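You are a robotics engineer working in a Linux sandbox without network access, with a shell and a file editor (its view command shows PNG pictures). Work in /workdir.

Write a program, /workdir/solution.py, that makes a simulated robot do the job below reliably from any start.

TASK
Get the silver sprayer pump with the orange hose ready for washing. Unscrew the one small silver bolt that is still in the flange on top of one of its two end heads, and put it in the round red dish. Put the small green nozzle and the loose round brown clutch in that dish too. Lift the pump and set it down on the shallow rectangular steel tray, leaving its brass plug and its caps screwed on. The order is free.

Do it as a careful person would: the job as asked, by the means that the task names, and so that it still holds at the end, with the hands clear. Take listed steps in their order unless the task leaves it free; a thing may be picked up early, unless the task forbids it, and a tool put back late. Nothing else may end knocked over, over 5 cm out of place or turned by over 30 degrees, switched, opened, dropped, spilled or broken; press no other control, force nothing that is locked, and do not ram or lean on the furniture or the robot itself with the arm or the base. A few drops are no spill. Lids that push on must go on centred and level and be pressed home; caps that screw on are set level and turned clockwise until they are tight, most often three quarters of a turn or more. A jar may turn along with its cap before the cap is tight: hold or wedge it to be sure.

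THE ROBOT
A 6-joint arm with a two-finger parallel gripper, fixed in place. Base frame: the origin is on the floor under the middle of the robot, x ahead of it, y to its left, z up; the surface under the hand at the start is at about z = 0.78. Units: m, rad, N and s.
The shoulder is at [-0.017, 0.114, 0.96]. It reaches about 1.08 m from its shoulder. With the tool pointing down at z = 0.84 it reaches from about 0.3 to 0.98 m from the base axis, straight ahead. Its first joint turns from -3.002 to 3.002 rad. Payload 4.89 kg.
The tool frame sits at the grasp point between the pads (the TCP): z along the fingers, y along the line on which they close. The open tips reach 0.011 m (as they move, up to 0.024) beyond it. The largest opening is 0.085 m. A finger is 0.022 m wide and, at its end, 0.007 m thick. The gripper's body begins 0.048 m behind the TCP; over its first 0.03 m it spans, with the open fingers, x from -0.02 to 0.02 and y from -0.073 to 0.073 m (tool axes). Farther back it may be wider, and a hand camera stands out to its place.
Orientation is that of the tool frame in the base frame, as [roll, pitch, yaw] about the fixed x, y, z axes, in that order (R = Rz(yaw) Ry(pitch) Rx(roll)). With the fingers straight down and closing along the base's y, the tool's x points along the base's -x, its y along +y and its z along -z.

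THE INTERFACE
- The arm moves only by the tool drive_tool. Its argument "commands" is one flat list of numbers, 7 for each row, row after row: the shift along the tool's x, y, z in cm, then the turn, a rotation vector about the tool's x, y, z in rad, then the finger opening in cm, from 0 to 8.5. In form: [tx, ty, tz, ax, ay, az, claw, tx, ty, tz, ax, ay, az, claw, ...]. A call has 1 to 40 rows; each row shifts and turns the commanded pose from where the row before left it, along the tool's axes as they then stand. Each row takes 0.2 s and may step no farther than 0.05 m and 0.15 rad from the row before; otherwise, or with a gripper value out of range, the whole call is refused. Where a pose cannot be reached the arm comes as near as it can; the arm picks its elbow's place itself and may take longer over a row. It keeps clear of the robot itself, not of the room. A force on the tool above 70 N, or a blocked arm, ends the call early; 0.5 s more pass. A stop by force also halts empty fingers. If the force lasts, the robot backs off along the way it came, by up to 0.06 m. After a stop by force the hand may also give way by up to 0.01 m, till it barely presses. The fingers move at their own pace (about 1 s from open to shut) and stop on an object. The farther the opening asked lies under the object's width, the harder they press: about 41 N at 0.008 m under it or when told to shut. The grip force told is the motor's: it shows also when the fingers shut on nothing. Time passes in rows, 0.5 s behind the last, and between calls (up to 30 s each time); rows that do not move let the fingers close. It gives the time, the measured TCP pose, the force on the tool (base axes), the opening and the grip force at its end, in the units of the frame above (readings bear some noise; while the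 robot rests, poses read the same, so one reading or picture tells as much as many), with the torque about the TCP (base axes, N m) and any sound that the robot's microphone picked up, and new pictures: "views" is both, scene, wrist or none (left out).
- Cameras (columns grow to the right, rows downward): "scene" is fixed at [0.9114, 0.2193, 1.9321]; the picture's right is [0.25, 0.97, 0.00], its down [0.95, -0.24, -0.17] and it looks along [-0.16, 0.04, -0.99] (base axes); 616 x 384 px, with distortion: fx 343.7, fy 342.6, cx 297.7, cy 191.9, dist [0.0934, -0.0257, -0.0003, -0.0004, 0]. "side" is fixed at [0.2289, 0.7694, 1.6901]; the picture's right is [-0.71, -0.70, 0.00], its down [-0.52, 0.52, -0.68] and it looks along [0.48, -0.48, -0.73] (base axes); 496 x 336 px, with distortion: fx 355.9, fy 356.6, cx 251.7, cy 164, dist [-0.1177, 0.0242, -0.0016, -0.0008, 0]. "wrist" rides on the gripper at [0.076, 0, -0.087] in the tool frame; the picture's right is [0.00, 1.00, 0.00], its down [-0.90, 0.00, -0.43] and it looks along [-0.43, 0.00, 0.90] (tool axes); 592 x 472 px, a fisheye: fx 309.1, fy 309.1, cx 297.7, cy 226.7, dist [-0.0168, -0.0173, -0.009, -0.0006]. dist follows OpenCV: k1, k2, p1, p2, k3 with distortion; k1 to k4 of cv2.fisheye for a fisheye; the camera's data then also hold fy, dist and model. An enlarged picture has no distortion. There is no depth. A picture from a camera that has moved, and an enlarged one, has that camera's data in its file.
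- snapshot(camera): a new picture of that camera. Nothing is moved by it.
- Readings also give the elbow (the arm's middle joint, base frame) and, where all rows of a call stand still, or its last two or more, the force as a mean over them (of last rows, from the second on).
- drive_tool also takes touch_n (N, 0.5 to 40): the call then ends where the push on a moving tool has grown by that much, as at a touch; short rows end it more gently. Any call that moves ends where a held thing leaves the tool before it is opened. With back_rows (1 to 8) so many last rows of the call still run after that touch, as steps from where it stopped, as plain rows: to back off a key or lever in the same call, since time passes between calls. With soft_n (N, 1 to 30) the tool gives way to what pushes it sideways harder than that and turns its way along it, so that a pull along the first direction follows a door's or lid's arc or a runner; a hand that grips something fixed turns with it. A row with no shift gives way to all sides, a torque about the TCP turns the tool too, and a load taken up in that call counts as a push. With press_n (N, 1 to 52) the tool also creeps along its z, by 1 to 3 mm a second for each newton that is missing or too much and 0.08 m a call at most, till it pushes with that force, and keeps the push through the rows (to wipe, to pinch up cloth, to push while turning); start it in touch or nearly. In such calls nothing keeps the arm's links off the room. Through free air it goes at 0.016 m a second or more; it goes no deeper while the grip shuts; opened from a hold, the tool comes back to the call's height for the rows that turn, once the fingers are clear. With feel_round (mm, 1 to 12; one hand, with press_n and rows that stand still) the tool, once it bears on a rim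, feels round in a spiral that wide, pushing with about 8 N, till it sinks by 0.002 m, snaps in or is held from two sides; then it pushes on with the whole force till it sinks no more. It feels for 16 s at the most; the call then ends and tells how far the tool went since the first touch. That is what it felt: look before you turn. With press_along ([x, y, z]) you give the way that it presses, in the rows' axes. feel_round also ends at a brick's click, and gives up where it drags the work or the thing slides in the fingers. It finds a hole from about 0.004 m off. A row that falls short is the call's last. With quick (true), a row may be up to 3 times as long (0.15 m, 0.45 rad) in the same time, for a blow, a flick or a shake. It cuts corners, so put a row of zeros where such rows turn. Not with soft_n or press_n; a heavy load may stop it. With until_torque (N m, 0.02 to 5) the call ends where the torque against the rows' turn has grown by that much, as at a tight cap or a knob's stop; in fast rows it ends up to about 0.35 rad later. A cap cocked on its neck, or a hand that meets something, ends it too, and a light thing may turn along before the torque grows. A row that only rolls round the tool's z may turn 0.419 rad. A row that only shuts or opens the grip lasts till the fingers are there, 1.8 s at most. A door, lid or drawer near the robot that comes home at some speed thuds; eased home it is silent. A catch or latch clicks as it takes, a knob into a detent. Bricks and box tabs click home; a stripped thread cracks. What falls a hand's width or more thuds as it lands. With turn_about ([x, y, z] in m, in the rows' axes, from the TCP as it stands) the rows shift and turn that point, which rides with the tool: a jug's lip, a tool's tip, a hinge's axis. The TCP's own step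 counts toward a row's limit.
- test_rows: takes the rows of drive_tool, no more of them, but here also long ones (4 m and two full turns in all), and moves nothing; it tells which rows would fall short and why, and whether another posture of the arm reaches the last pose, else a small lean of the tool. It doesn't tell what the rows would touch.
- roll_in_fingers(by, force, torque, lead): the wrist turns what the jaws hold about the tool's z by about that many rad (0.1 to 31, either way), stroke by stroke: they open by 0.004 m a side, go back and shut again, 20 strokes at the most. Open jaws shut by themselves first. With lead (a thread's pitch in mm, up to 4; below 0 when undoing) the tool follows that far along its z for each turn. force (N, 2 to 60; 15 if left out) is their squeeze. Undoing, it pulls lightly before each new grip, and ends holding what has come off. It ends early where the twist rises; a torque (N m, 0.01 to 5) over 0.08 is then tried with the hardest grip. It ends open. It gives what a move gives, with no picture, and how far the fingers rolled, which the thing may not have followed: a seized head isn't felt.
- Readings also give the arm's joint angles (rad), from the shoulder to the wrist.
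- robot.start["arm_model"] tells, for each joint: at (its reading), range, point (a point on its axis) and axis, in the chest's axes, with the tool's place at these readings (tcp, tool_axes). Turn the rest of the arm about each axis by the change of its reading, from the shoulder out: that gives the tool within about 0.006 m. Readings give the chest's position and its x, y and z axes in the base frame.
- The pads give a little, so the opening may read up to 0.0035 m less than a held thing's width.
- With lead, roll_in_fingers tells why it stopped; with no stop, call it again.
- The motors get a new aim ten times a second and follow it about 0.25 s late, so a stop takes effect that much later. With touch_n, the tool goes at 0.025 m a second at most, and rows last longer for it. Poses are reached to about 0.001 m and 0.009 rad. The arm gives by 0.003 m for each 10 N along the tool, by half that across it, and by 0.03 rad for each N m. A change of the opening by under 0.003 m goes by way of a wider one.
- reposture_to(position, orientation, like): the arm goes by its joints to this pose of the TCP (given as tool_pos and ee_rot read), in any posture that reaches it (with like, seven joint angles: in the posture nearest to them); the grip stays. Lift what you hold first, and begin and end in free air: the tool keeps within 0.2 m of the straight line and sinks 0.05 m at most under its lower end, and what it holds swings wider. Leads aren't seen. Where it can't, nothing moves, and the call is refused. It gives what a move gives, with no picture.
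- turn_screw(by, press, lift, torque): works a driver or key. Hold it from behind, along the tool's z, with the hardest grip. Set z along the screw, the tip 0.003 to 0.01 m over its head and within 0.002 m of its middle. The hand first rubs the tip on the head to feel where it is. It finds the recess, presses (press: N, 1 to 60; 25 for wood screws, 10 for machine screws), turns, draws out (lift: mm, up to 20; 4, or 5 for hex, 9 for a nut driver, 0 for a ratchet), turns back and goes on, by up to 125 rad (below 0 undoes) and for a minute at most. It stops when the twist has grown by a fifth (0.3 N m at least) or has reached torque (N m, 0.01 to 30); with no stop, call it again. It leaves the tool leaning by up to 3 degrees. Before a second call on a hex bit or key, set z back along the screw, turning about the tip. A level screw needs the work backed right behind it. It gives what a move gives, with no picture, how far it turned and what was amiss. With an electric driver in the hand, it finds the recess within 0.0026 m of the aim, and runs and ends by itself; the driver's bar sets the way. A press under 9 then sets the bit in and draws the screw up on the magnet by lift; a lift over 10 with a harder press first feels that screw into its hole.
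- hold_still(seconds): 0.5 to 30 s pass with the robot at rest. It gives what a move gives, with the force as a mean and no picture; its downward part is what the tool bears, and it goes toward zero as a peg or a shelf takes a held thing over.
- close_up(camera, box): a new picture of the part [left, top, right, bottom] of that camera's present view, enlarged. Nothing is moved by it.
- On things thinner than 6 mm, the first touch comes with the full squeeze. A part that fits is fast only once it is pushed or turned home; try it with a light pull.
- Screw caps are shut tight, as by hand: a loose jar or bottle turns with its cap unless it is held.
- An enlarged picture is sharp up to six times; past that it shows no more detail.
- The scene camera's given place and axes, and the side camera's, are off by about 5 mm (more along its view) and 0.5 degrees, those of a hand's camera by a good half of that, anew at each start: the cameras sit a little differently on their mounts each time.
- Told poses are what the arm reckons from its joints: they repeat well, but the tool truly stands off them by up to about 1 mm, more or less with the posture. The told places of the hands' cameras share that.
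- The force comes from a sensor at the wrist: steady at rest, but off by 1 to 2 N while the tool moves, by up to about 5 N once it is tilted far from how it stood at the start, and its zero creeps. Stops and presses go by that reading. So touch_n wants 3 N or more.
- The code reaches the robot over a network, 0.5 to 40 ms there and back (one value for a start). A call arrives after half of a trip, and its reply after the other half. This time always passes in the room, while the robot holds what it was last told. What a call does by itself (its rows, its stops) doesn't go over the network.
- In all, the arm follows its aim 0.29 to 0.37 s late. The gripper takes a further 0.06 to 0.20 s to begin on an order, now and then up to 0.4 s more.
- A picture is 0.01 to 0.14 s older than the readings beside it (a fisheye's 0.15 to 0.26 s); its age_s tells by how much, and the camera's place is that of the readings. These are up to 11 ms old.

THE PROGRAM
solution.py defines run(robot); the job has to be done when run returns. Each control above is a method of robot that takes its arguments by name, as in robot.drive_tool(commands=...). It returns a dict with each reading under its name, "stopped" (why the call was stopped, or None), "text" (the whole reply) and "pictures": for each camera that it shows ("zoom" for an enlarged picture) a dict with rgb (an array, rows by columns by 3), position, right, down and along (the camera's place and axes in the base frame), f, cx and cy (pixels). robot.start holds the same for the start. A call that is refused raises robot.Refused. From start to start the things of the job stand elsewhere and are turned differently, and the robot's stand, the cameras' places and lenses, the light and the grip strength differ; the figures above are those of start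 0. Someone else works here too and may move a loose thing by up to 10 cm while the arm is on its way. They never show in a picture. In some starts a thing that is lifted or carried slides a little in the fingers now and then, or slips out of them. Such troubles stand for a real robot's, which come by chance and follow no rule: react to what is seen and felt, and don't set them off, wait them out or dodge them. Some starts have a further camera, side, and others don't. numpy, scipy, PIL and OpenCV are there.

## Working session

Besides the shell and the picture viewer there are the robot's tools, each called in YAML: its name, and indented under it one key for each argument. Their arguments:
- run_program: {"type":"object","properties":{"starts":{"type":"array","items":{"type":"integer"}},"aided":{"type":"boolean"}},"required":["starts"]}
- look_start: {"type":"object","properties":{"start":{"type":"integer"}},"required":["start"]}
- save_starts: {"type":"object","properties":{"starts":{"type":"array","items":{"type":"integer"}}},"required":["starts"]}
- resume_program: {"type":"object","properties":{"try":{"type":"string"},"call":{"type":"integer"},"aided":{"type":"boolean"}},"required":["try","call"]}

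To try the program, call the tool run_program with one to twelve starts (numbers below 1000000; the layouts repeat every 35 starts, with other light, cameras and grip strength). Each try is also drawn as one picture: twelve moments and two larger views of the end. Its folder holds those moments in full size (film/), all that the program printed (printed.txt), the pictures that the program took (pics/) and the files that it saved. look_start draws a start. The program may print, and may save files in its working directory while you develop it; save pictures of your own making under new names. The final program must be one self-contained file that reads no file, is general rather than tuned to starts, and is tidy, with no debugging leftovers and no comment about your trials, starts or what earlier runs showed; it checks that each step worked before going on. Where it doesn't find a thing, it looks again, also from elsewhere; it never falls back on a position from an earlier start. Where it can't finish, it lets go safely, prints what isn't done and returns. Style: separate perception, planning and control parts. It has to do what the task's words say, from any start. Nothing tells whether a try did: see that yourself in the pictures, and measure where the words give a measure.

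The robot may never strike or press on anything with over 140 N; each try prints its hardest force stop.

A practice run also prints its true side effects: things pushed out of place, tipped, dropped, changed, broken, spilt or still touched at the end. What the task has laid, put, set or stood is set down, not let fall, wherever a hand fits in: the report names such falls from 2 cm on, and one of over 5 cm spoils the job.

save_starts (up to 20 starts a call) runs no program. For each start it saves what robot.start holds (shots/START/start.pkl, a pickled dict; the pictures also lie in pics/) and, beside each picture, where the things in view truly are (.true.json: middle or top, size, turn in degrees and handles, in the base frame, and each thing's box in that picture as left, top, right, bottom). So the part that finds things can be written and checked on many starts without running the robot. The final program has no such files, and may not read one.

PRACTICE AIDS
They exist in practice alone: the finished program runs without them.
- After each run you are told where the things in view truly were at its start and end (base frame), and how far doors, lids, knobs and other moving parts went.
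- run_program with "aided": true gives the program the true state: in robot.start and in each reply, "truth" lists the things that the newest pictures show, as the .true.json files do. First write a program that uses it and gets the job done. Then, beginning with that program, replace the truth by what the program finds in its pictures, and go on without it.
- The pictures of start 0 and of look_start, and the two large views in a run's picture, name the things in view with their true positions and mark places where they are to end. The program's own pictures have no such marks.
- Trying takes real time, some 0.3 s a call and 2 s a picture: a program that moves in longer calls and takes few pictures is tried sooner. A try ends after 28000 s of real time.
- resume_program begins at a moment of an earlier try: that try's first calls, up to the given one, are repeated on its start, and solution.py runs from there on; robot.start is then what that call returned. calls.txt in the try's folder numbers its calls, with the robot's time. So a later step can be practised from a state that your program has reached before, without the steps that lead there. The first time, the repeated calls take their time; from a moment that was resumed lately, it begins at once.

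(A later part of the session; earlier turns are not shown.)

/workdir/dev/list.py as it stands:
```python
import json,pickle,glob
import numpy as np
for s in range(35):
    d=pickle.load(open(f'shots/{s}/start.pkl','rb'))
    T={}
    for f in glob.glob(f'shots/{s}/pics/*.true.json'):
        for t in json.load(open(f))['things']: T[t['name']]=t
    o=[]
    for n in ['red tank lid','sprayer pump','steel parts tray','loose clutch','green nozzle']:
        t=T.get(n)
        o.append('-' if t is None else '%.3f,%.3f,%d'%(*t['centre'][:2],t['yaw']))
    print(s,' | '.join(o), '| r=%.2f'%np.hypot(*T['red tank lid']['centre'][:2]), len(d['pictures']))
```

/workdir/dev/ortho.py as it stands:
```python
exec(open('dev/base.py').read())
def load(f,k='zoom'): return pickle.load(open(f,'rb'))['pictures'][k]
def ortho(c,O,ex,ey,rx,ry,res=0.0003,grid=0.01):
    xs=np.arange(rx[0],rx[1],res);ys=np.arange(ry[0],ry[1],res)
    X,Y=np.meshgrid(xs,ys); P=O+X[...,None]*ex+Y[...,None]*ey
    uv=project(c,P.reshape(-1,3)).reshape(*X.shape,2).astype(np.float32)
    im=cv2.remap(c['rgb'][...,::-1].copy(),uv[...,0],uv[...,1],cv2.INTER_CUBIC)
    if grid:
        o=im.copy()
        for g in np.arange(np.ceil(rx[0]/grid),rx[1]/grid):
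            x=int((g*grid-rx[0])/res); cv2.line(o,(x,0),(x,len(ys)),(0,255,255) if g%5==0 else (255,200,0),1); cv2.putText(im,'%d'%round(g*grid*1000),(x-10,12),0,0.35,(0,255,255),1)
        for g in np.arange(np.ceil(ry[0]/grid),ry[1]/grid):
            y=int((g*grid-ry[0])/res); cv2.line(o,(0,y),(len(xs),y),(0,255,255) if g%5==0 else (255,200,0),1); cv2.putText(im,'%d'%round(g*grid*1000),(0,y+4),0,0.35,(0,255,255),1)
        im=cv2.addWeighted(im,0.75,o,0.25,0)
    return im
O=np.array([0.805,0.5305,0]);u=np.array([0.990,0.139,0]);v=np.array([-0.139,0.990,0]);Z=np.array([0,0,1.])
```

resume_program:
  try: "019_start9"
  call: 34
  aided: true

```text
start 9: the program ran to its end; ended at 76 s after 14 calls; force stops 0; side effects: spanner was pushed out of place; spanner is still touched; picture: runs/021_start9/film.png
truly, at the start (base frame, m): green nozzle middle [0.644, 0.36, 0.784], turned -158.0 degrees; red tank lid middle [1.044, 0.045, 0.794], turned 83.0 degrees; sprayer pump middle [0.77, 0.475, 0.825], turned -82.0 degrees; steel parts tray middle [0.45, 0.23, 0.791], turned -90.0 degrees; loose clutch middle [0.646, 0.32, 0.785], turned -90.0 degrees; small screwdriver middle [0.595, 0.049, 0.786], turned 162.0 degrees; blue rag middle [0.72, 0.067, 0.793]; 4.5 mm T-handle hex key middle [0.666, -0.032, 0.785], turned -80.0 degrees; long T-spanner middle [0.702, -0.014, 0.796], turned 16.0 degrees; 10 mm spanner middle [0.729, 0.332, 0.783], turned -92.0 degrees; 3 mm T-handle hex key middle [0.714, -0.048, 0.787], turned -117.0 degrees; grease cup middle [0.775, 0.381, 0.833], turned 98.0 degrees; 4 mm T-handle hex key middle [0.794, -0.009, 0.785], turned -86.0 degrees; steel pin middle [0.8, 0.034, 0.789], turned -172.0 degrees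; clutch drum middle [0.693, 0.464, 0.825], turned to 0.0 degrees (shut 0.0, open 360.0); 3 mm T-handle hex key middle [0.822, -0.03, 0.787], turned -98.0 degrees
truly, at the end (base frame, m): green nozzle middle [0.644, 0.36, 0.784], turned -158.0 degrees; red tank lid middle [1.044, 0.045, 0.794], turned 83.0 degrees; sprayer pump middle [0.77, 0.475, 0.825], turned -81.0 degrees; steel parts tray middle [0.45, 0.23, 0.791], turned -90.0 degrees; loose clutch middle [0.646, 0.32, 0.785], turned -90.0 degrees; 10 mm spanner middle [0.892, 0.316, 0.861], turned 134.0 degrees; head bolt middle [0.845, 0.364, 0.853], turned -51.0 degrees; grease cup middle [0.777, 0.381, 0.833], turned 99.0 degrees; stop wire middle [1.027, 0.282, 0.785]; drain plug middle [0.822, 0.483, 0.865], turned -81.0 degrees; oil cap middle [0.856, 0.489, 0.829], turned -81.0 degrees; primer bulb middle [1.07, 0.299, 0.873], slid to -0.0 (shut 0.0, open 0.006); choke lever middle [1.101, 0.343, 0.893], turned to 0.0 degrees (shut 0.0, open 60.0); starter handle middle [1.104, 0.311, 0.929], slid to -0.0 (shut 0.0, open 0.45); chain sprocket middle [0.81, 0.518, 0.782], turned -90.0 degrees; clutch drum middle [0.694, 0.462, 0.825], turned to -0.0 degrees (shut 0.0, open 360.0)
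truly, parts that move: clutch drum turns from 0 (shut) to 360 (open) degrees: 0 at the start, 0 to 0 on the way, -0 at the end; primer bulb slides from 0 (shut) to 6 (open) mm: -0 at the start, -0 to -0 on the way, -0 at the end; choke lever turns from 0 (shut) to 60 (open) degrees: 0 at the start, 0 to 0 on the way, 0 at the end; starter handle slides from 0 (shut) to 450 (open) mm: -0 at the start, -0 to -0 on the way, -0 at the end; clutch rotor turns from 0 (shut) to 360 (open) degrees: 0 at the start, 0 to 0 on the way, 0 at the end
[70.6 -0.7] [-0.7 -1.9  0.8] 0.16 0.0085  10 m [0.855, 0.289, 0.861] 99.0 0 
[66.4  0.3] [-0.1  0.6  1.1] -0.01 0.0085  10 m [0.853, 0.293, 0.86] 98.0 0 
[61.9 -0.7] [-1.1 -2.4  1.3] 0.14 0.0085  10 m [0.853, 0.298, 0.861] 99.0 0 
[61.9 -1. ] [-1.6 -1.7 -0.6] 0.09 0.0085  head [0.844, 0.364, 0.853] -82.0 0 10 m [0.859, 0.299, 0.861] 103.0 0 
[61.6 -2.3] [ 0.2  1.2 -0.2] -0.33 0.0088  head [0.846, 0.364, 0.853] -78.0 0 10 m [0.866, 0.301, 0.861] 107.0 0 
[62.2 -1.8] [-1.2  1.5  0.1] -0.38 0.0088  head [0.846, 0.364, 0.853] -74.0 0 10 m [0.871, 0.303, 0.861] 112.0 0 
[62.3 -2.1] [-0.2  1.2  0. ] -0.3 0.0088  head [0.846, 0.364, 0.853] -68.0 0 10 m [0.877, 0.306, 0.861] 118.0 0 
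[62.5 -1.7] [-2.4  3.1  0.6] -0.32 0.0088  head [0.846, 0.364, 0.853] -63.0 0 10 m [0.882, 0.308, 0.861] 123.0 0 
[62.6 -2. ] [-3.9  2.6  0.2] -0.26 0.0088  head [0.846, 0.364, 0.853] -57.0 0 10 m [0.887, 0.312, 0.861] 128.0 0 
[62.8 -1.8] [-2.7  1.5 -0.4] -0.12 0.0085  head [0.845, 0.364, 0.853] -51.0 0 10 m [0.892, 0.316, 0.861] 134.0 0
```

```bash
cd /workdir; cat > /tmp/o.py <<'EOF'
exec(open('dev/ortho.py').read())
c=load('runs/004_start0/topz.pkl'); print(c['position'],c['along'])
im=ortho(c,O+Z*0.858,v,u,(-0.16,0.16),(-0.135,0.075),0.00022,0.01)
cv2.imwrite('v/a.png',im)
c=load('runs/004_start0/dishz.pkl'); print(c['position'],c['along'])
X=np.array([1.,0,0]);Y=np.array([0,1.,0])
im=ortho(c,np.array([0.989,0.058,0.786]),Y,X,(-0.095,0.095),(-0.095,0.105),0.0003,0.01)
c=load('runs/004_start0/trayz.pkl'); print(c['position'],c['along'])
im2=ortho(c,np.array([0.45,0.28,0.802]),Y,X,(-0.11,0.11),(-0.095,0.105),0.0003,0.01)
cv2.imwrite('v/b.png',np.hstack([im,im2]))
EOF
python3 /tmp/o.py
```

```text
[0.6585 0.61   1.0926] [ 0.6578 -0.2352 -0.7156]
[0.8001 0.0591 0.8982] [ 0.9497  0.0024 -0.3134]
[0.3781 0.2805 1.0804] [ 0.427  -0.0017 -0.9043]
```

View /workdir/v/a.png

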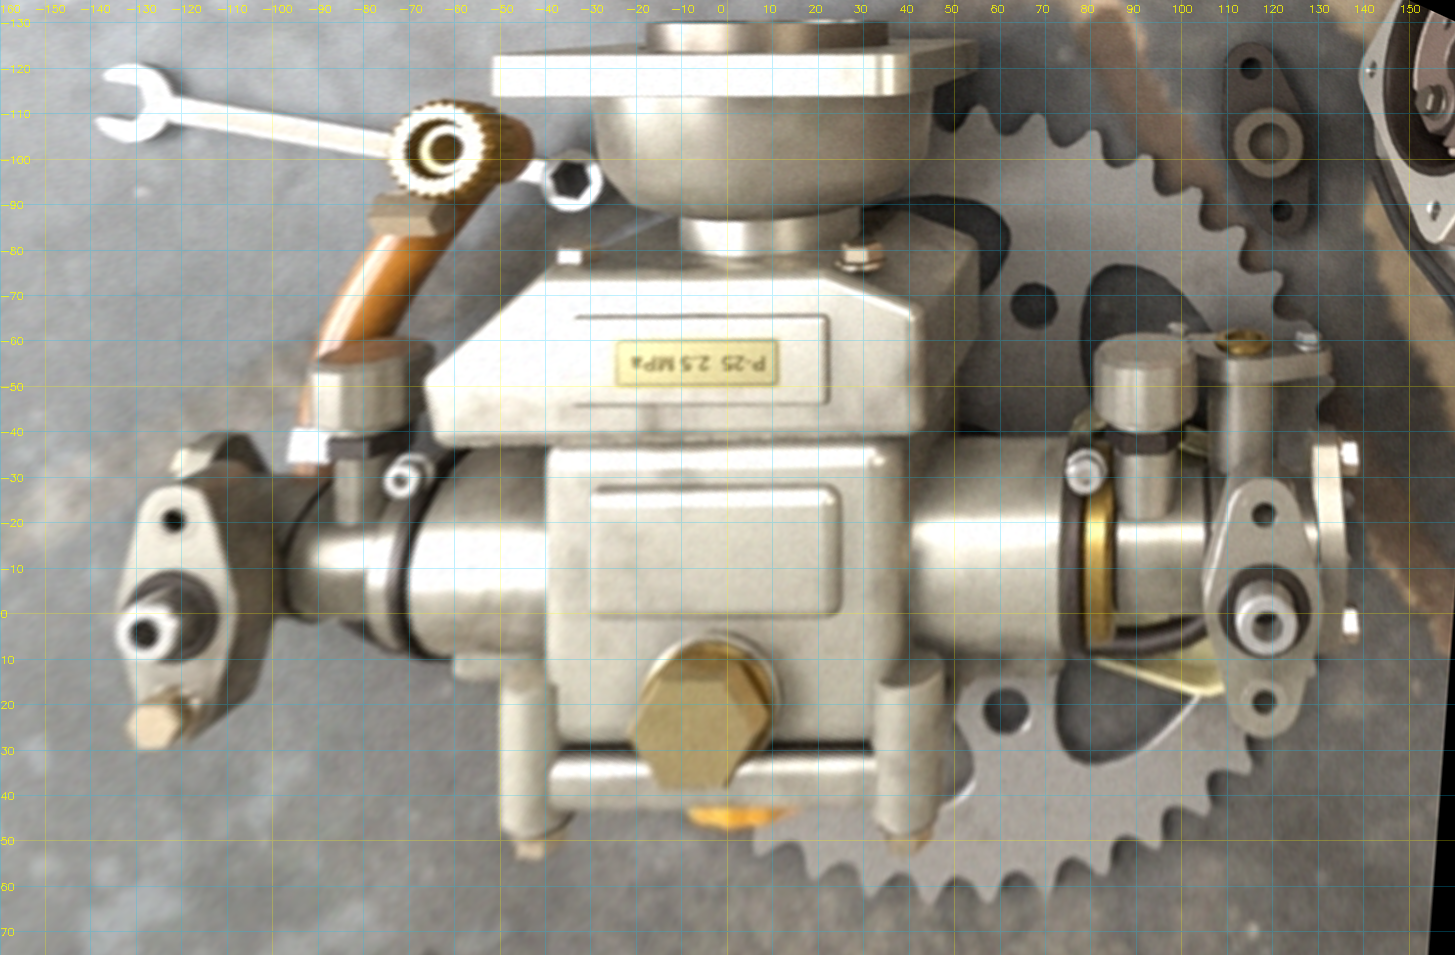

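View /workdir/v/b.png

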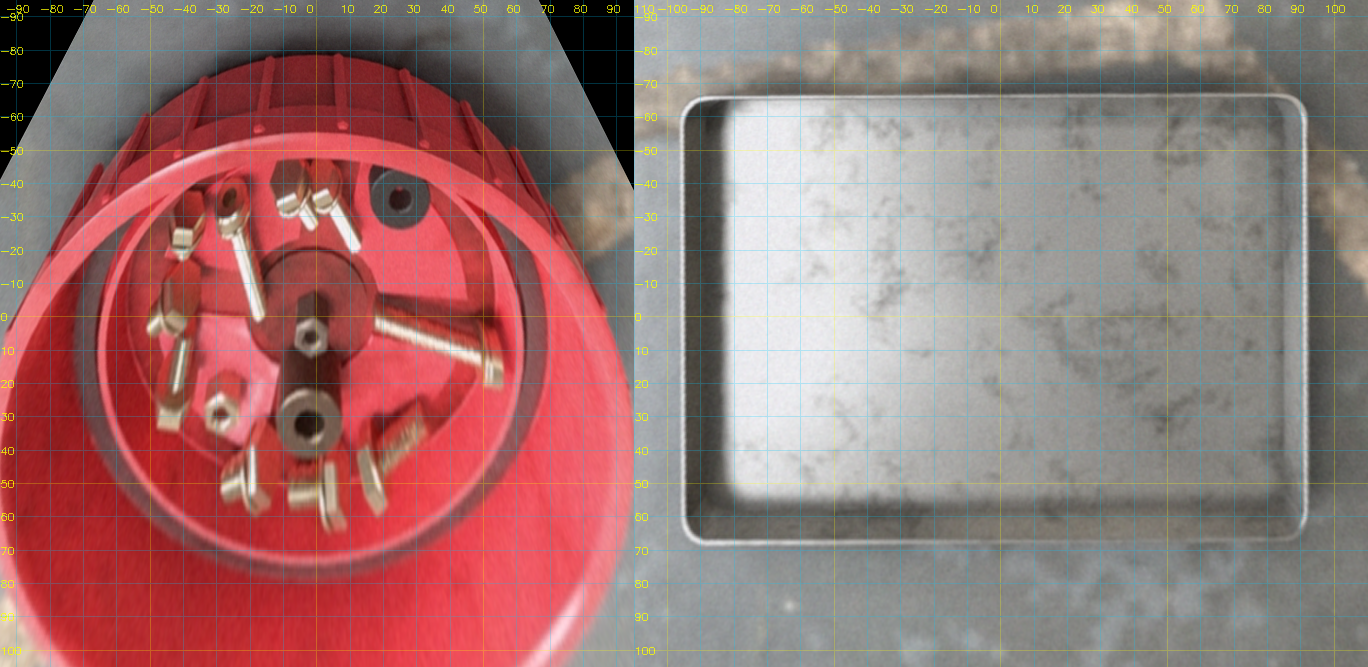

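```bash
cd /workdir; python3 - <<'EOF'
import pickle
for s in [0,7]:
    d=pickle.load(open(f'shots/{s}/start.pkl','rb'))
    print({k:v for k,v in d.items() if k not in('pictures','text','truth')} if s==0 else [j['point'] for j in d['arm_model']['joints']] if 'joints' in d['arm_model'] else d['arm_model'])
print({k:v for k,v in d['pictures']['wrist'].items() if k!='rgb'})
EOF
python3 dev/list.py | awk -F'|' '{split($2,a,","); print $1, a[2], $6}' | tr '\n' ';'; ls runs/009_start0/film
```

```text
{'stopped': None, 't': 0.0, 'tool_pos': [0.4166, 0.402, 1.1184], 'ee_rot': [-3.141, 0.0, -3.141], 'wrist_force': [0.0, 0.0, 0.0], 'moment': [0.0, 0.0, 0.0], 'grip_width': 0.0853, 'finger_force': 0.1, 'joint angles': [0.593, 0.068, 0.0, 1.562, 1.632, 1.571, 0.593], 'elbow': [0.08, 0.0221, 1.3841], 'chest position': [-0.0, 0.0002, 0.9601], 'chest axes': [[1.0, -0.0002, 0.0], [0.0002, 1.0, 0.0], [0.0, 0.0, 1.0]], 'arm_model': {'at': [0.59324, 0.06842, 0.0, 1.56277, 1.63118, 1.5708, 0.59341], 'range': [[-2.96706, 2.96706], [-1.65806, 1.95477], [0.0, 0.0], [0.03491, 2.86234], [-1.15192, 4.76475], [-2.96706, 2.96706], [-3.05433, 3.05433]], 'point': [[0.06, 0.0, 0.0], [-0.0171, 0.1144, 0.0], [-0.0171, 0.1144, 0.0], [0.0802, 0.0221, 0.424], [0.4046, 0.2408, 0.4003], [0.3337, 0.3461, 0.4003], [0.4166, 0.402, 0.3003]], 'axis': [[0.0, 0.0, 1.0], [-0.559, 0.8292, 0.0], [0.0, 0.0, 0.0], [-0.559, 0.8292, 0.0], [0.559, -0.8292, 0.0], [-0.8292, -0.559, 0.0001], [-0.0001, 0.0, -1.0]], 'slides': [False, False, False, False, False, False, False], 'tcp': [0.4165, 0.402, 0.1583], 'tool_axes': [[-1.0, 0.0003, 0.0001], [0.0003, 1.0, 0.0], [-0.0001, 0.0, -1.0]]}}
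{'at': [-0.27088, 0.09913, 0.0, 1.63642, 1.73625, 1.57062, -0.2707], 'range': [[-2.96706, 2.96706], [-1.65806, 1.95477], [0.0, 0.0], [0.03491, 2.86234], [-1.15192, 4.76475], [-2.96706, 2.96706], [-3.05433, 3.05433]], 'point': [[0.06, 0.0, 0.0], [0.0969, 0.133, 0.0], [0.0969, 0.133, 0.0], [0.1024, -0.0045, 0.4229], [0.475, -0.108, 0.3586], [0.509, 0.0144, 0.3586], [0.6054, -0.0123, 0.2587]], 'axis': [[0.0, 0.0, 1.0], [0.2675, 0.9636, 0.0], [0.0, 0.0, 0.0], [0.2675, 0.9636, 0.0], [-0.2675, -0.9636, 0.0], [-0.9636, 0.2675, -0.0008], [0.0008, -0.0001, -1.0]], 'slides': [False, False, False, False, False, False, False], 'tcp': [0.6056, -0.0124, 0.1167], 'tool_axes': [[-1.0, 0.0001, -0.0008], [0.0001, 1.0, -0.0001], [0.0008, -0.0001, -1.0]]}
{'position': array([ 0.5296, -0.0127,  1.1628]), 'right': array([-3.0e-04,  1.0e+00, -1.3e-03]), 'down': array([9.025e-01, 8.000e-04, 4.307e-01]), 'along': array([ 0.4307, -0.001 , -0.9025]), 'f': 309.1, 'cx': 297.7, 'cy': 226.7, 'fy': 309.1, 'dist': array([-0.0168, -0.0173, -0.009 , -0.0006]), 'model': 'fisheye', 'age_s': 0.248}
0 0.989,0.058,54  0.525  r=0.99 3;1 1.081,0.044,96  0.475  r=1.08 3;2 0.890,0.212,-177  0.475  r=0.91 3;3 1.048,-0.020,89  0.425  r=1.05 3;4 0.966,0.105,-95  0.525  r=0.97 3;5 1.038,0.051,-71  0.525  r=1.04 3;6 1.029,0.078,-133  0.525  r=1.03 3;7 0.995,-0.047,3  0.425  r=1.00 3;8 0.996,0.015,-64  0.475  r=1.00 3;9 1.044,0.045,83  0.475  r=1.04 3;10 0.993,0.024,-35  0.475  r=0.99 3;11 1.012,0.019,22  0.475  r=1.01 3;12 0.957,0.030,0  0.475  r=0.96 3;13 0.993,-0.018,167  0.425  r=0.99 3;14 1.032,0.045,102  0.475  r=1.03 3;15 0.999,0.072,130  0.525  r=1.00 3;16 1.047,0.022,-177  0.475  r=1.05 3;17 1.062,0.002,117  0.475  r=1.06 3;18 0.996,-0.015,22  0.425  r=1.00 3;19 1.018,0.012,-2  0.475  r=1.02 3;20 1.049,-0.021,0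  0.475  r=1.05 3;21 1.001,-0.016,4  0.475  r=1.00 3;22 1.047,0.022,-121  0.475  r=1.05 3;23 0.965,0.075,-92  0.525  r=0.97 3;24 1.038,0.021,-33  0.475  r=1.04 3;25 0.996,-0.032,123  0.425  r=1.00 3;26 0.981,0.020,-65  0.475  r=0.98 3;27 0.999,0.022,47  0.475  r=1.00 3;28 0.856,0.164,1  0.425  r=0.87 3;29 0.992,0.002,-105  0.475  r=0.99 3;30 1.028,0.061,-154  0.525  r=1.03 3;31 1.004,0.019,143  0.475  r=1.00 3;32 0.886,0.172,-178  0.425  r=0.90 3;33 1.041,0.023,133  0.475  r=1.04 3;34 1.022,0.027,-63  0.475  r=1.02 3;00_0s.png
01_25s.png
02_45s.png
03_65s.png
04_91s.png
05_120s.png
06_151s.png
07_181s.png
08_216s.png
09_264s.png
10_311s.png
11_351s.png
```

```bash
cd /workdir; cat > /tmp/k.py <<'EOF'
import numpy as np, json, glob
from scipy.spatial.transform import Rotation as Rot
def links(p,lean):
    a=np.hypot(*lean); z=np.array([*(np.sinc(a/np.pi)*np.array(lean)),-np.cos(a)])
    W=p-0.242*z; d=W[:2]-[0.06,0]; q=np.arctan2(d[1],d[0])-np.arcsin(0.134/np.hypot(*d))
    e=np.array([np.cos(q),np.sin(q),0]);n=np.array([-e[1],e[0],0]); k=np.cross(n,z);k/=np.linalg.norm(k)
    J=W+0.1*k-0.127*n; S=np.array([0.06,0,0.96])+0.007*n
    D=np.linalg.norm(J-S)
    if D>0.817: return D,None
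    x=(0.425**2-0.392**2+D*D)/2/D; h=np.sqrt(max(0,0.425**2-x*x)); t=(J-S)/D; E=S+t*x+np.cross(t,n)*h
    seg=lambda a,b:np.linspace(a,b,20)
    return D,np.vstack([seg(E,J),seg(J-0.01*n,J+0.127*n),seg(J+0.127*n,W),seg(W,p-0.1*z)])
def boxdist(P,dy):
    c=np.array([(0.885,-0.075),(0.678,-0.203),(0.88,-0.535),(1.085,-0.41)])+[0,dy-0.05]
    o=c[0];a=c[1]-o;b=c[3]-o;la,lb=np.linalg.norm(a),np.linalg.norm(b)
    s=(P[:,:2]-o)@a/la;t=(P[:,:2]-o)@b/lb
    return np.sqrt(np.maximum(0,np.maximum(-s,s-la))**2+np.maximum(0,np.maximum(-t,t-lb))**2+np.maximum(0,P[:,2]-0.965)**2).min()-0.045
for s in [1,17,20,3,16,7,21,25,5,0]:
    T={}
    for f in glob.glob(f'shots/{s}/pics/*.true.json'):
        for t in json.load(open(f))['things']: T[t['name']]=t
    D=np.array(T['red tank lid']['centre']);dy=T['sprayer pump']['centre'][1]-0.475
    out=[]
    for back in [0,0.02]:
      for side in [0,0.15,0.3]:
        e=D[:2]-[0.06,0];e/=np.linalg.norm(e);n=np.array([-e[1],e[0]])
        for a in np.arange(0,0.9,0.025):
            lean=e*a-n*side
            d,P=links(np.array([*(D[:2]-e*back),0.825]),lean)
            if d<0.812: break
        d,P=links(np.array([*(D[:2]-e*back),0.81]),lean)
        out.append('a%.2f c%3d'%(a,1000*boxdist(P,dy)))
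    print(s,D[:2],' | '.join(out))
for z in [0.9,0.95,1.0,1.05,1.1,1.15]:
    print(z,[max(r for r in np.arange(0.5,1.2,0.005) if links(np.array([r,0,z]),(a,0))[0]<0.812).round(3) for a in [0,0.15,0.3]])
EOF
python3 /tmp/k.py
```

```text
1 [1.081 0.044] a0.50 c  0 | a0.50 c 25 | a0.53 c 54 | a0.40 c  8 | a0.40 c 30 | a0.40 c 57
17 [1.062 0.002] a0.40 c-10 | a0.40 c  3 | a0.40 c 25 | a0.30 c  5 | a0.30 c 15 | a0.30 c 32
20 [ 1.049 -0.021] a0.33 c -2 | a0.33 c  1 | a0.35 c 13 | a0.23 c 13 | a0.25 c 13 | a0.25 c 22
3 [ 1.048 -0.02 ] a0.33 c 19 | a0.33 c 37 | a0.35 c 59 | a0.23 c 30 | a0.23 c 46 | a0.25 c 65
16 [1.047 0.022] a0.33 c  8 | a0.33 c 23 | a0.33 c 44 | a0.23 c 21 | a0.23 c 33 | a0.25 c 51
7 [ 0.995 -0.047] a0.10 c 37 | a0.10 c 45 | a0.10 c 57 | a0.03 c 45 | a0.03 c 53 | a0.03 c 63
21 [ 1.001 -0.016] a0.12 c 28 | a0.12 c 31 | a0.12 c 37 | a0.03 c 39 | a0.05 c 39 | a0.05 c 45
25 [ 0.996 -0.032] a0.10 c 41 | a0.10 c 51 | a0.10 c 66 | a0.03 c 49 | a0.03 c 59 | a0.03 c 72
5 [1.038 0.051] a0.28 c  6 | a0.28 c 11 | a0.30 c 23 | a0.20 c 18 | a0.20 c 22 | a0.20 c 33
0 [0.989 0.058] a0.08 c 35 | a0.08 c 40 | a0.08 c 50 | a0.00 c 43 | a0.00 c 48 | a0.00 c 57
0.9 [np.float64(0.96), np.float64(1.0), np.float64(1.035)]
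0.95 [np.float64(0.945), np.float64(0.985), np.float64(1.025)]
1.0 [np.float64(0.93), np.float64(0.97), np.float64(1.01)]
1.05 [np.float64(0.91), np.float64(0.95), np.float64(0.995)]
1.1 [np.float64(0.885), np.float64(0.93), np.float64(0.97)]
1.15 [np.float64(0.855), np.float64(0.9), np.float64(0.945)]
```

View /workdir/runs/009_start0/film/05_120s.png

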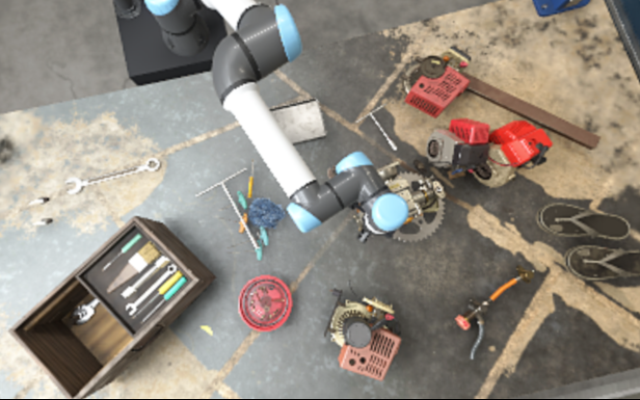

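```bash
mkdir -p /workdir/src && cd /workdir && cat > src/p1_geometry.py <<'EOF'
"""Get the sprayer pump ready for washing.

The loose clutch, the green nozzle and the bolt from the pump's flange go into the red dish,
then the pump is set down in the steel tray. Units are m, rad, N and s, in the base frame.
"""
from dataclasses import dataclass, field, replace

import cv2
import numpy as np
from scipy.optimize import least_squares
from scipy.spatial.transform import Rotation

MM = 0.001
BENCH = 0.78
UP = np.array([0.0, 0.0, 1.0])


class Trouble(Exception):
    """A step did not go as planned."""


class Slipped(Trouble):
    """What the fingers held has left them."""


# ======================================================================================
# Geometry
# ======================================================================================

def heading(angle):
    """The level unit vector at this angle from the base's x axis."""
    return np.array([np.cos(angle), np.sin(angle), 0.0])


def bearing(vector):
    return float(np.arctan2(vector[1], vector[0]))


def wrap(angle, period=2 * np.pi):
    return (angle + period / 2) % period - period / 2


def apart(a, b):
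    """The level distance between points."""
    return np.linalg.norm(np.asarray(a)[..., :2] - np.asarray(b)[..., :2], axis=-1)


def at_height(point, z):
    return np.array([point[0], point[1], z])


def turned(points, angle):
    return np.asarray(points, float) @ Rotation.from_euler("z", angle).as_matrix().T


@dataclass(frozen=True)
class Pose:
    """A pose of the tool. At yaw 0 the camera is on the robot's side and the fingers close
    along y; a positive lean tips the fingers away from the camera's side."""
    pos: np.ndarray
    yaw: float = 0.0
    lean: float = 0.0

    @property
    def rotation(self):
        return Rotation.from_euler("ZY", [self.yaw, np.pi - self.lean]).as_matrix()

    def point(self, in_tool):
        return self.pos + np.asarray(in_tool, float) @ self.rotation.T

    def moved(self, shift):
        return replace(self, pos=self.pos + shift)

    def at(self, z):
        return replace(self, pos=at_height(self.pos, z))

    def toward(self, other, part):
        return Pose(self.pos + part * (other.pos - self.pos),
                    self.yaw + part * (other.yaw - self.yaw),
                    self.lean + part * (other.lean - self.lean))

    @staticmethod
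    def placing(in_tool, point, yaw, lean=0.0):
        """The pose that brings a point riding with the tool to a point in the room."""
        return Pose(point - Pose(np.zeros(3), yaw, lean).point(in_tool), yaw, lean)


@dataclass(frozen=True)
class Place:
    """Where a thing is: its origin, its turn about the vertical, and how well it matched."""
    pos: np.ndarray
    angle: float = 0.0
    score: float = 0.0

    def point(self, own):
        return self.pos + turned(own, self.angle)

    def own(self, point):
        return turned(np.asarray(point) - self.pos, -self.angle)


EOF
cat > src/p4_control.py <<'EOF'
# ======================================================================================
# Control
# ======================================================================================

ROW_TIME = 0.2
FAST, STEADY, SLOW, CREEP = 0.2, 0.07, 0.025, 0.006


class Arm:
    """Drives the tool along straight lines and keeps track of the commanded pose."""

    def __init__(self, robot):
        self.robot = robot
        self.reading = robot.start
        self.opening = min(self.width, WIDEST)
        self.aim = self.pose

    @property
    def pose(self):
        """The measured pose. The last joint tells which way round the yaw has been reached."""
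        axes = Rotation.from_euler("xyz", self.reading["ee_rot"]).as_matrix()
        joints = self.reading["joint angles"]
        rough = joints[0] - joints[-1]
        yaw = rough + wrap(bearing(axes[:, 1]) - np.pi / 2 - rough)
        return Pose(np.array(self.reading["tool_pos"]), yaw, float(np.arctan2(axes[2, 0], axes[2, 2]) % (2 * np.pi) - np.pi))

    @property
    def width(self):
        return self.reading["grip_width"]

    @property
    def force(self):
        return np.array(self.reading["wrist_force"])

    def drive(self, path, **options):
        """Runs through (pose, opening) pairs, one a row. Returns whether the asked-for stop came."""
        for first in range(0, len(path), 40):
            commands = []
            for pose, self.opening in path[first:first + 40]:
                back = self.aim.rotation.T
                commands += [*(100 * back @ (pose.pos - self.aim.pos)),
                             *Rotation.from_matrix(back @ pose.rotation).as_rotvec(),
                             100 * self.opening]
                self.aim = pose
            self.reading = self.robot.drive_tool(commands=[float(c) for c in commands], **options)
            stopped = self.reading["stopped"]
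            if stopped or "press_n" in options:
                self.aim = self.pose
            if stopped and "left the tool" in stopped:
                raise Slipped("the part slipped out of the fingers")
            if stopped and "touch_n" in options:
                return True
            if stopped or np.linalg.norm(self.pose.pos - self.aim.pos) > 15 * MM:
                self.aim = self.pose
                raise Trouble(f"the arm was held up ({stopped or 'out of reach'})")
        return False

    def line(self, start, end, speed, opening, spin=0.65):
        turn = np.hypot(end.yaw - start.yaw, end.lean - start.lean)
        rows = int(np.ceil(max(np.linalg.norm(end.pos - start.pos) / speed, turn / spin) / ROW_TIME))
        return [(start.toward(end, (row + 1) / rows), opening) for row in range(rows)]

    def move(self, *poses, speed=FAST, opening=None, spin=0.65, settle=0, **options):
        opening = self.opening if opening is None else opening
        path, start = [], self.aim
        for pose in poses:
            path += self.line(start, pose, speed, opening, spin)
            start = pose
        return self.drive(path + [(start, opening)] * settle, **options)

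    def grip(self, opening):
        self.drive([(self.aim, opening)] * 2)

    def picture(self, camera="wrist"):
        return self.robot.snapshot(camera=camera)["pictures"][camera]


EOF
cat > dev/collect.py <<'EOF'
import pickle
WIDEST=0.085
CAMERA_AT=np.array([0.076,0,-0.087])
def stretch(pose):
    z=pose.rotation[:,2]; W=pose.pos-0.242*z; d=W[:2]-[0.06,0]; q=np.arctan2(d[1],d[0])-np.arcsin(0.134/np.hypot(*d))
    n=heading(q+np.pi/2); k=np.cross(n,z);k/=np.linalg.norm(k)
    return np.linalg.norm(W+0.1*k-0.134*n-[0.06,0,0.96])
def viewpoint(P,z=1.0):
    yaw=bearing(P-[0.06,0,0])
    for lean in np.arange(0,0.6,0.05):
        cam=Pose(np.zeros(3),yaw,lean).point(CAMERA_AT)
        p=Pose(at_height(P-cam-heading(yaw)*np.tan(lean+0.2)*(z+cam[2]-P[2]),z),yaw,lean)
        if stretch(p)<0.81: break
    return p
def project(cam,P):
    P=np.atleast_2d(P)-cam['position']
    x=P@cam['right'];y=P@cam['down'];z=P@cam['along'];d=cam['dist']
    r=np.hypot(x,y);th=np.arctan2(r,z);t2=th*th
    td=th*(1+d[0]*t2+d[1]*t2**2+d[2]*t2**3+d[3]*t2**4)
    return np.stack([cam['f']*x/r*td+cam['cx'],cam['fy']*y/r*td+cam['cy']],-1)
def run(robot):
    arm=Arm(robot); D={}; T={}
    def note(r):
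        for t in r['truth']:
            if t['name'] in('sprayer pump','red tank lid','loose clutch','green nozzle','steel parts tray','10 mm spanner','head bolt'): T[t['name']]=t
    note(robot.start)
    def shot(name,P=None,rad=0):
        r=robot.snapshot(camera='wrist'); note(r); c=r['pictures']['wrist']; D[name]=dict(c,truth=dict(T),tool=(r['tool_pos'],r['ee_rot']))
        if P is not None:
            for i,Q in enumerate(np.atleast_2d(P)):
                u=project(c,Q)[0]; h=max(49,rad/np.linalg.norm(Q-c['position'])*309)
                box=[int(max(0,u[0]-h)),int(max(0,u[1]-h)),int(min(592,u[0]+h)),int(min(472,u[1]+h))]
                D[name+'_z%d'%i]=dict(robot.close_up(camera='wrist',box=box)['pictures']['zoom'],truth=dict(T))
    C=lambda n:np.array(T[n]['centre'])
    for i,(x,y,yaw,lean) in enumerate([(0.6,0.3,0.0,0.1),(0.85,0.1,0.0,0.25)]):
        arm.move(Pose(np.array([x,y,1.12]),yaw,lean),settle=2,opening=0.085); shot('survey%d'%i)
    arm.move(viewpoint(C('red tank lid')),settle=2); shot('dish',C('red tank lid'),0.1)
    arm.move(viewpoint(C('loose clutch')),settle=2); shot('clutch',[C('loose clutch')+[0,0.015,0]],0.05)
    arm.move(viewpoint(C('steel parts tray')),settle=2); shot('tray')
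    dy=round((C('sprayer pump')[1]-0.525)/0.05)*0.05
    S=np.array([0.729,0.382+dy,0.783])
    arm.move(viewpoint(S),settle=2); shot('spanner',S,0.09)
    pump=Place(np.array([0.805,0.5305+dy,0.86]),0.14)
    arm.move(viewpoint(pump.point([-0.03,0,0])),settle=2); shot('pump',pump.point([[0,-0.1216,0],[0,0.1216,0],[-0.03,0,0]]),0.04)
    B=pump.point([0.0215,-0.1216,0]); port=pump.point([0.01,-0.1216,0])
    for i,(z,yaw) in enumerate([(0.94,0.14),(0.94,-1.43),(0.94,1.7),(0.91,1.7),(0.91,0.14),(0.91,-1.43)]):
        arm.move(Pose(at_height(port,z),yaw),settle=2); shot('bolt%d'%i,port,0.035)
    arm.move(Pose(at_height(port,0.92),0.14),Pose(at_height(pump.point([-0.023,0,0]),0.91),0.14),settle=2); shot('hover')
    pickle.dump(D,open('data.pkl','wb'))
EOF
cat src/p1_geometry.py src/p4_control.py dev/collect.py > solution.py
python3 - <<'EOF'
exec(open('/workdir/solution.py').read())
p=Pose(np.zeros(3),0.3,0.2); print(p.rotation.round(3))
R0=np.array([[-1,0,0],[0,1,0],[0,0,-1.]]); print((Rotation.from_euler('z',0.3).as_matrix()@Rotation.from_euler('y',-0.2).as_matrix()@R0).round(3))
class R: start={'ee_rot':Rotation.from_matrix(p.rotation).as_euler('xyz'),'joint angles':[0.5,0,0,0,0,0,0.2],'tool_pos':[0,0,0],'grip_width':0.08}
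print(Arm(R).aim)
EOF
```

```text
[[-0.936 -0.296  0.19 ]
 [-0.29   0.955  0.059]
 [-0.199  0.    -0.98 ]]
[[-0.936 -0.296  0.19 ]
 [-0.29   0.955  0.059]
 [-0.199  0.    -0.98 ]]
Pose(pos=array([0, 0, 0]), yaw=0.3, lean=0.20000000000000018)
```

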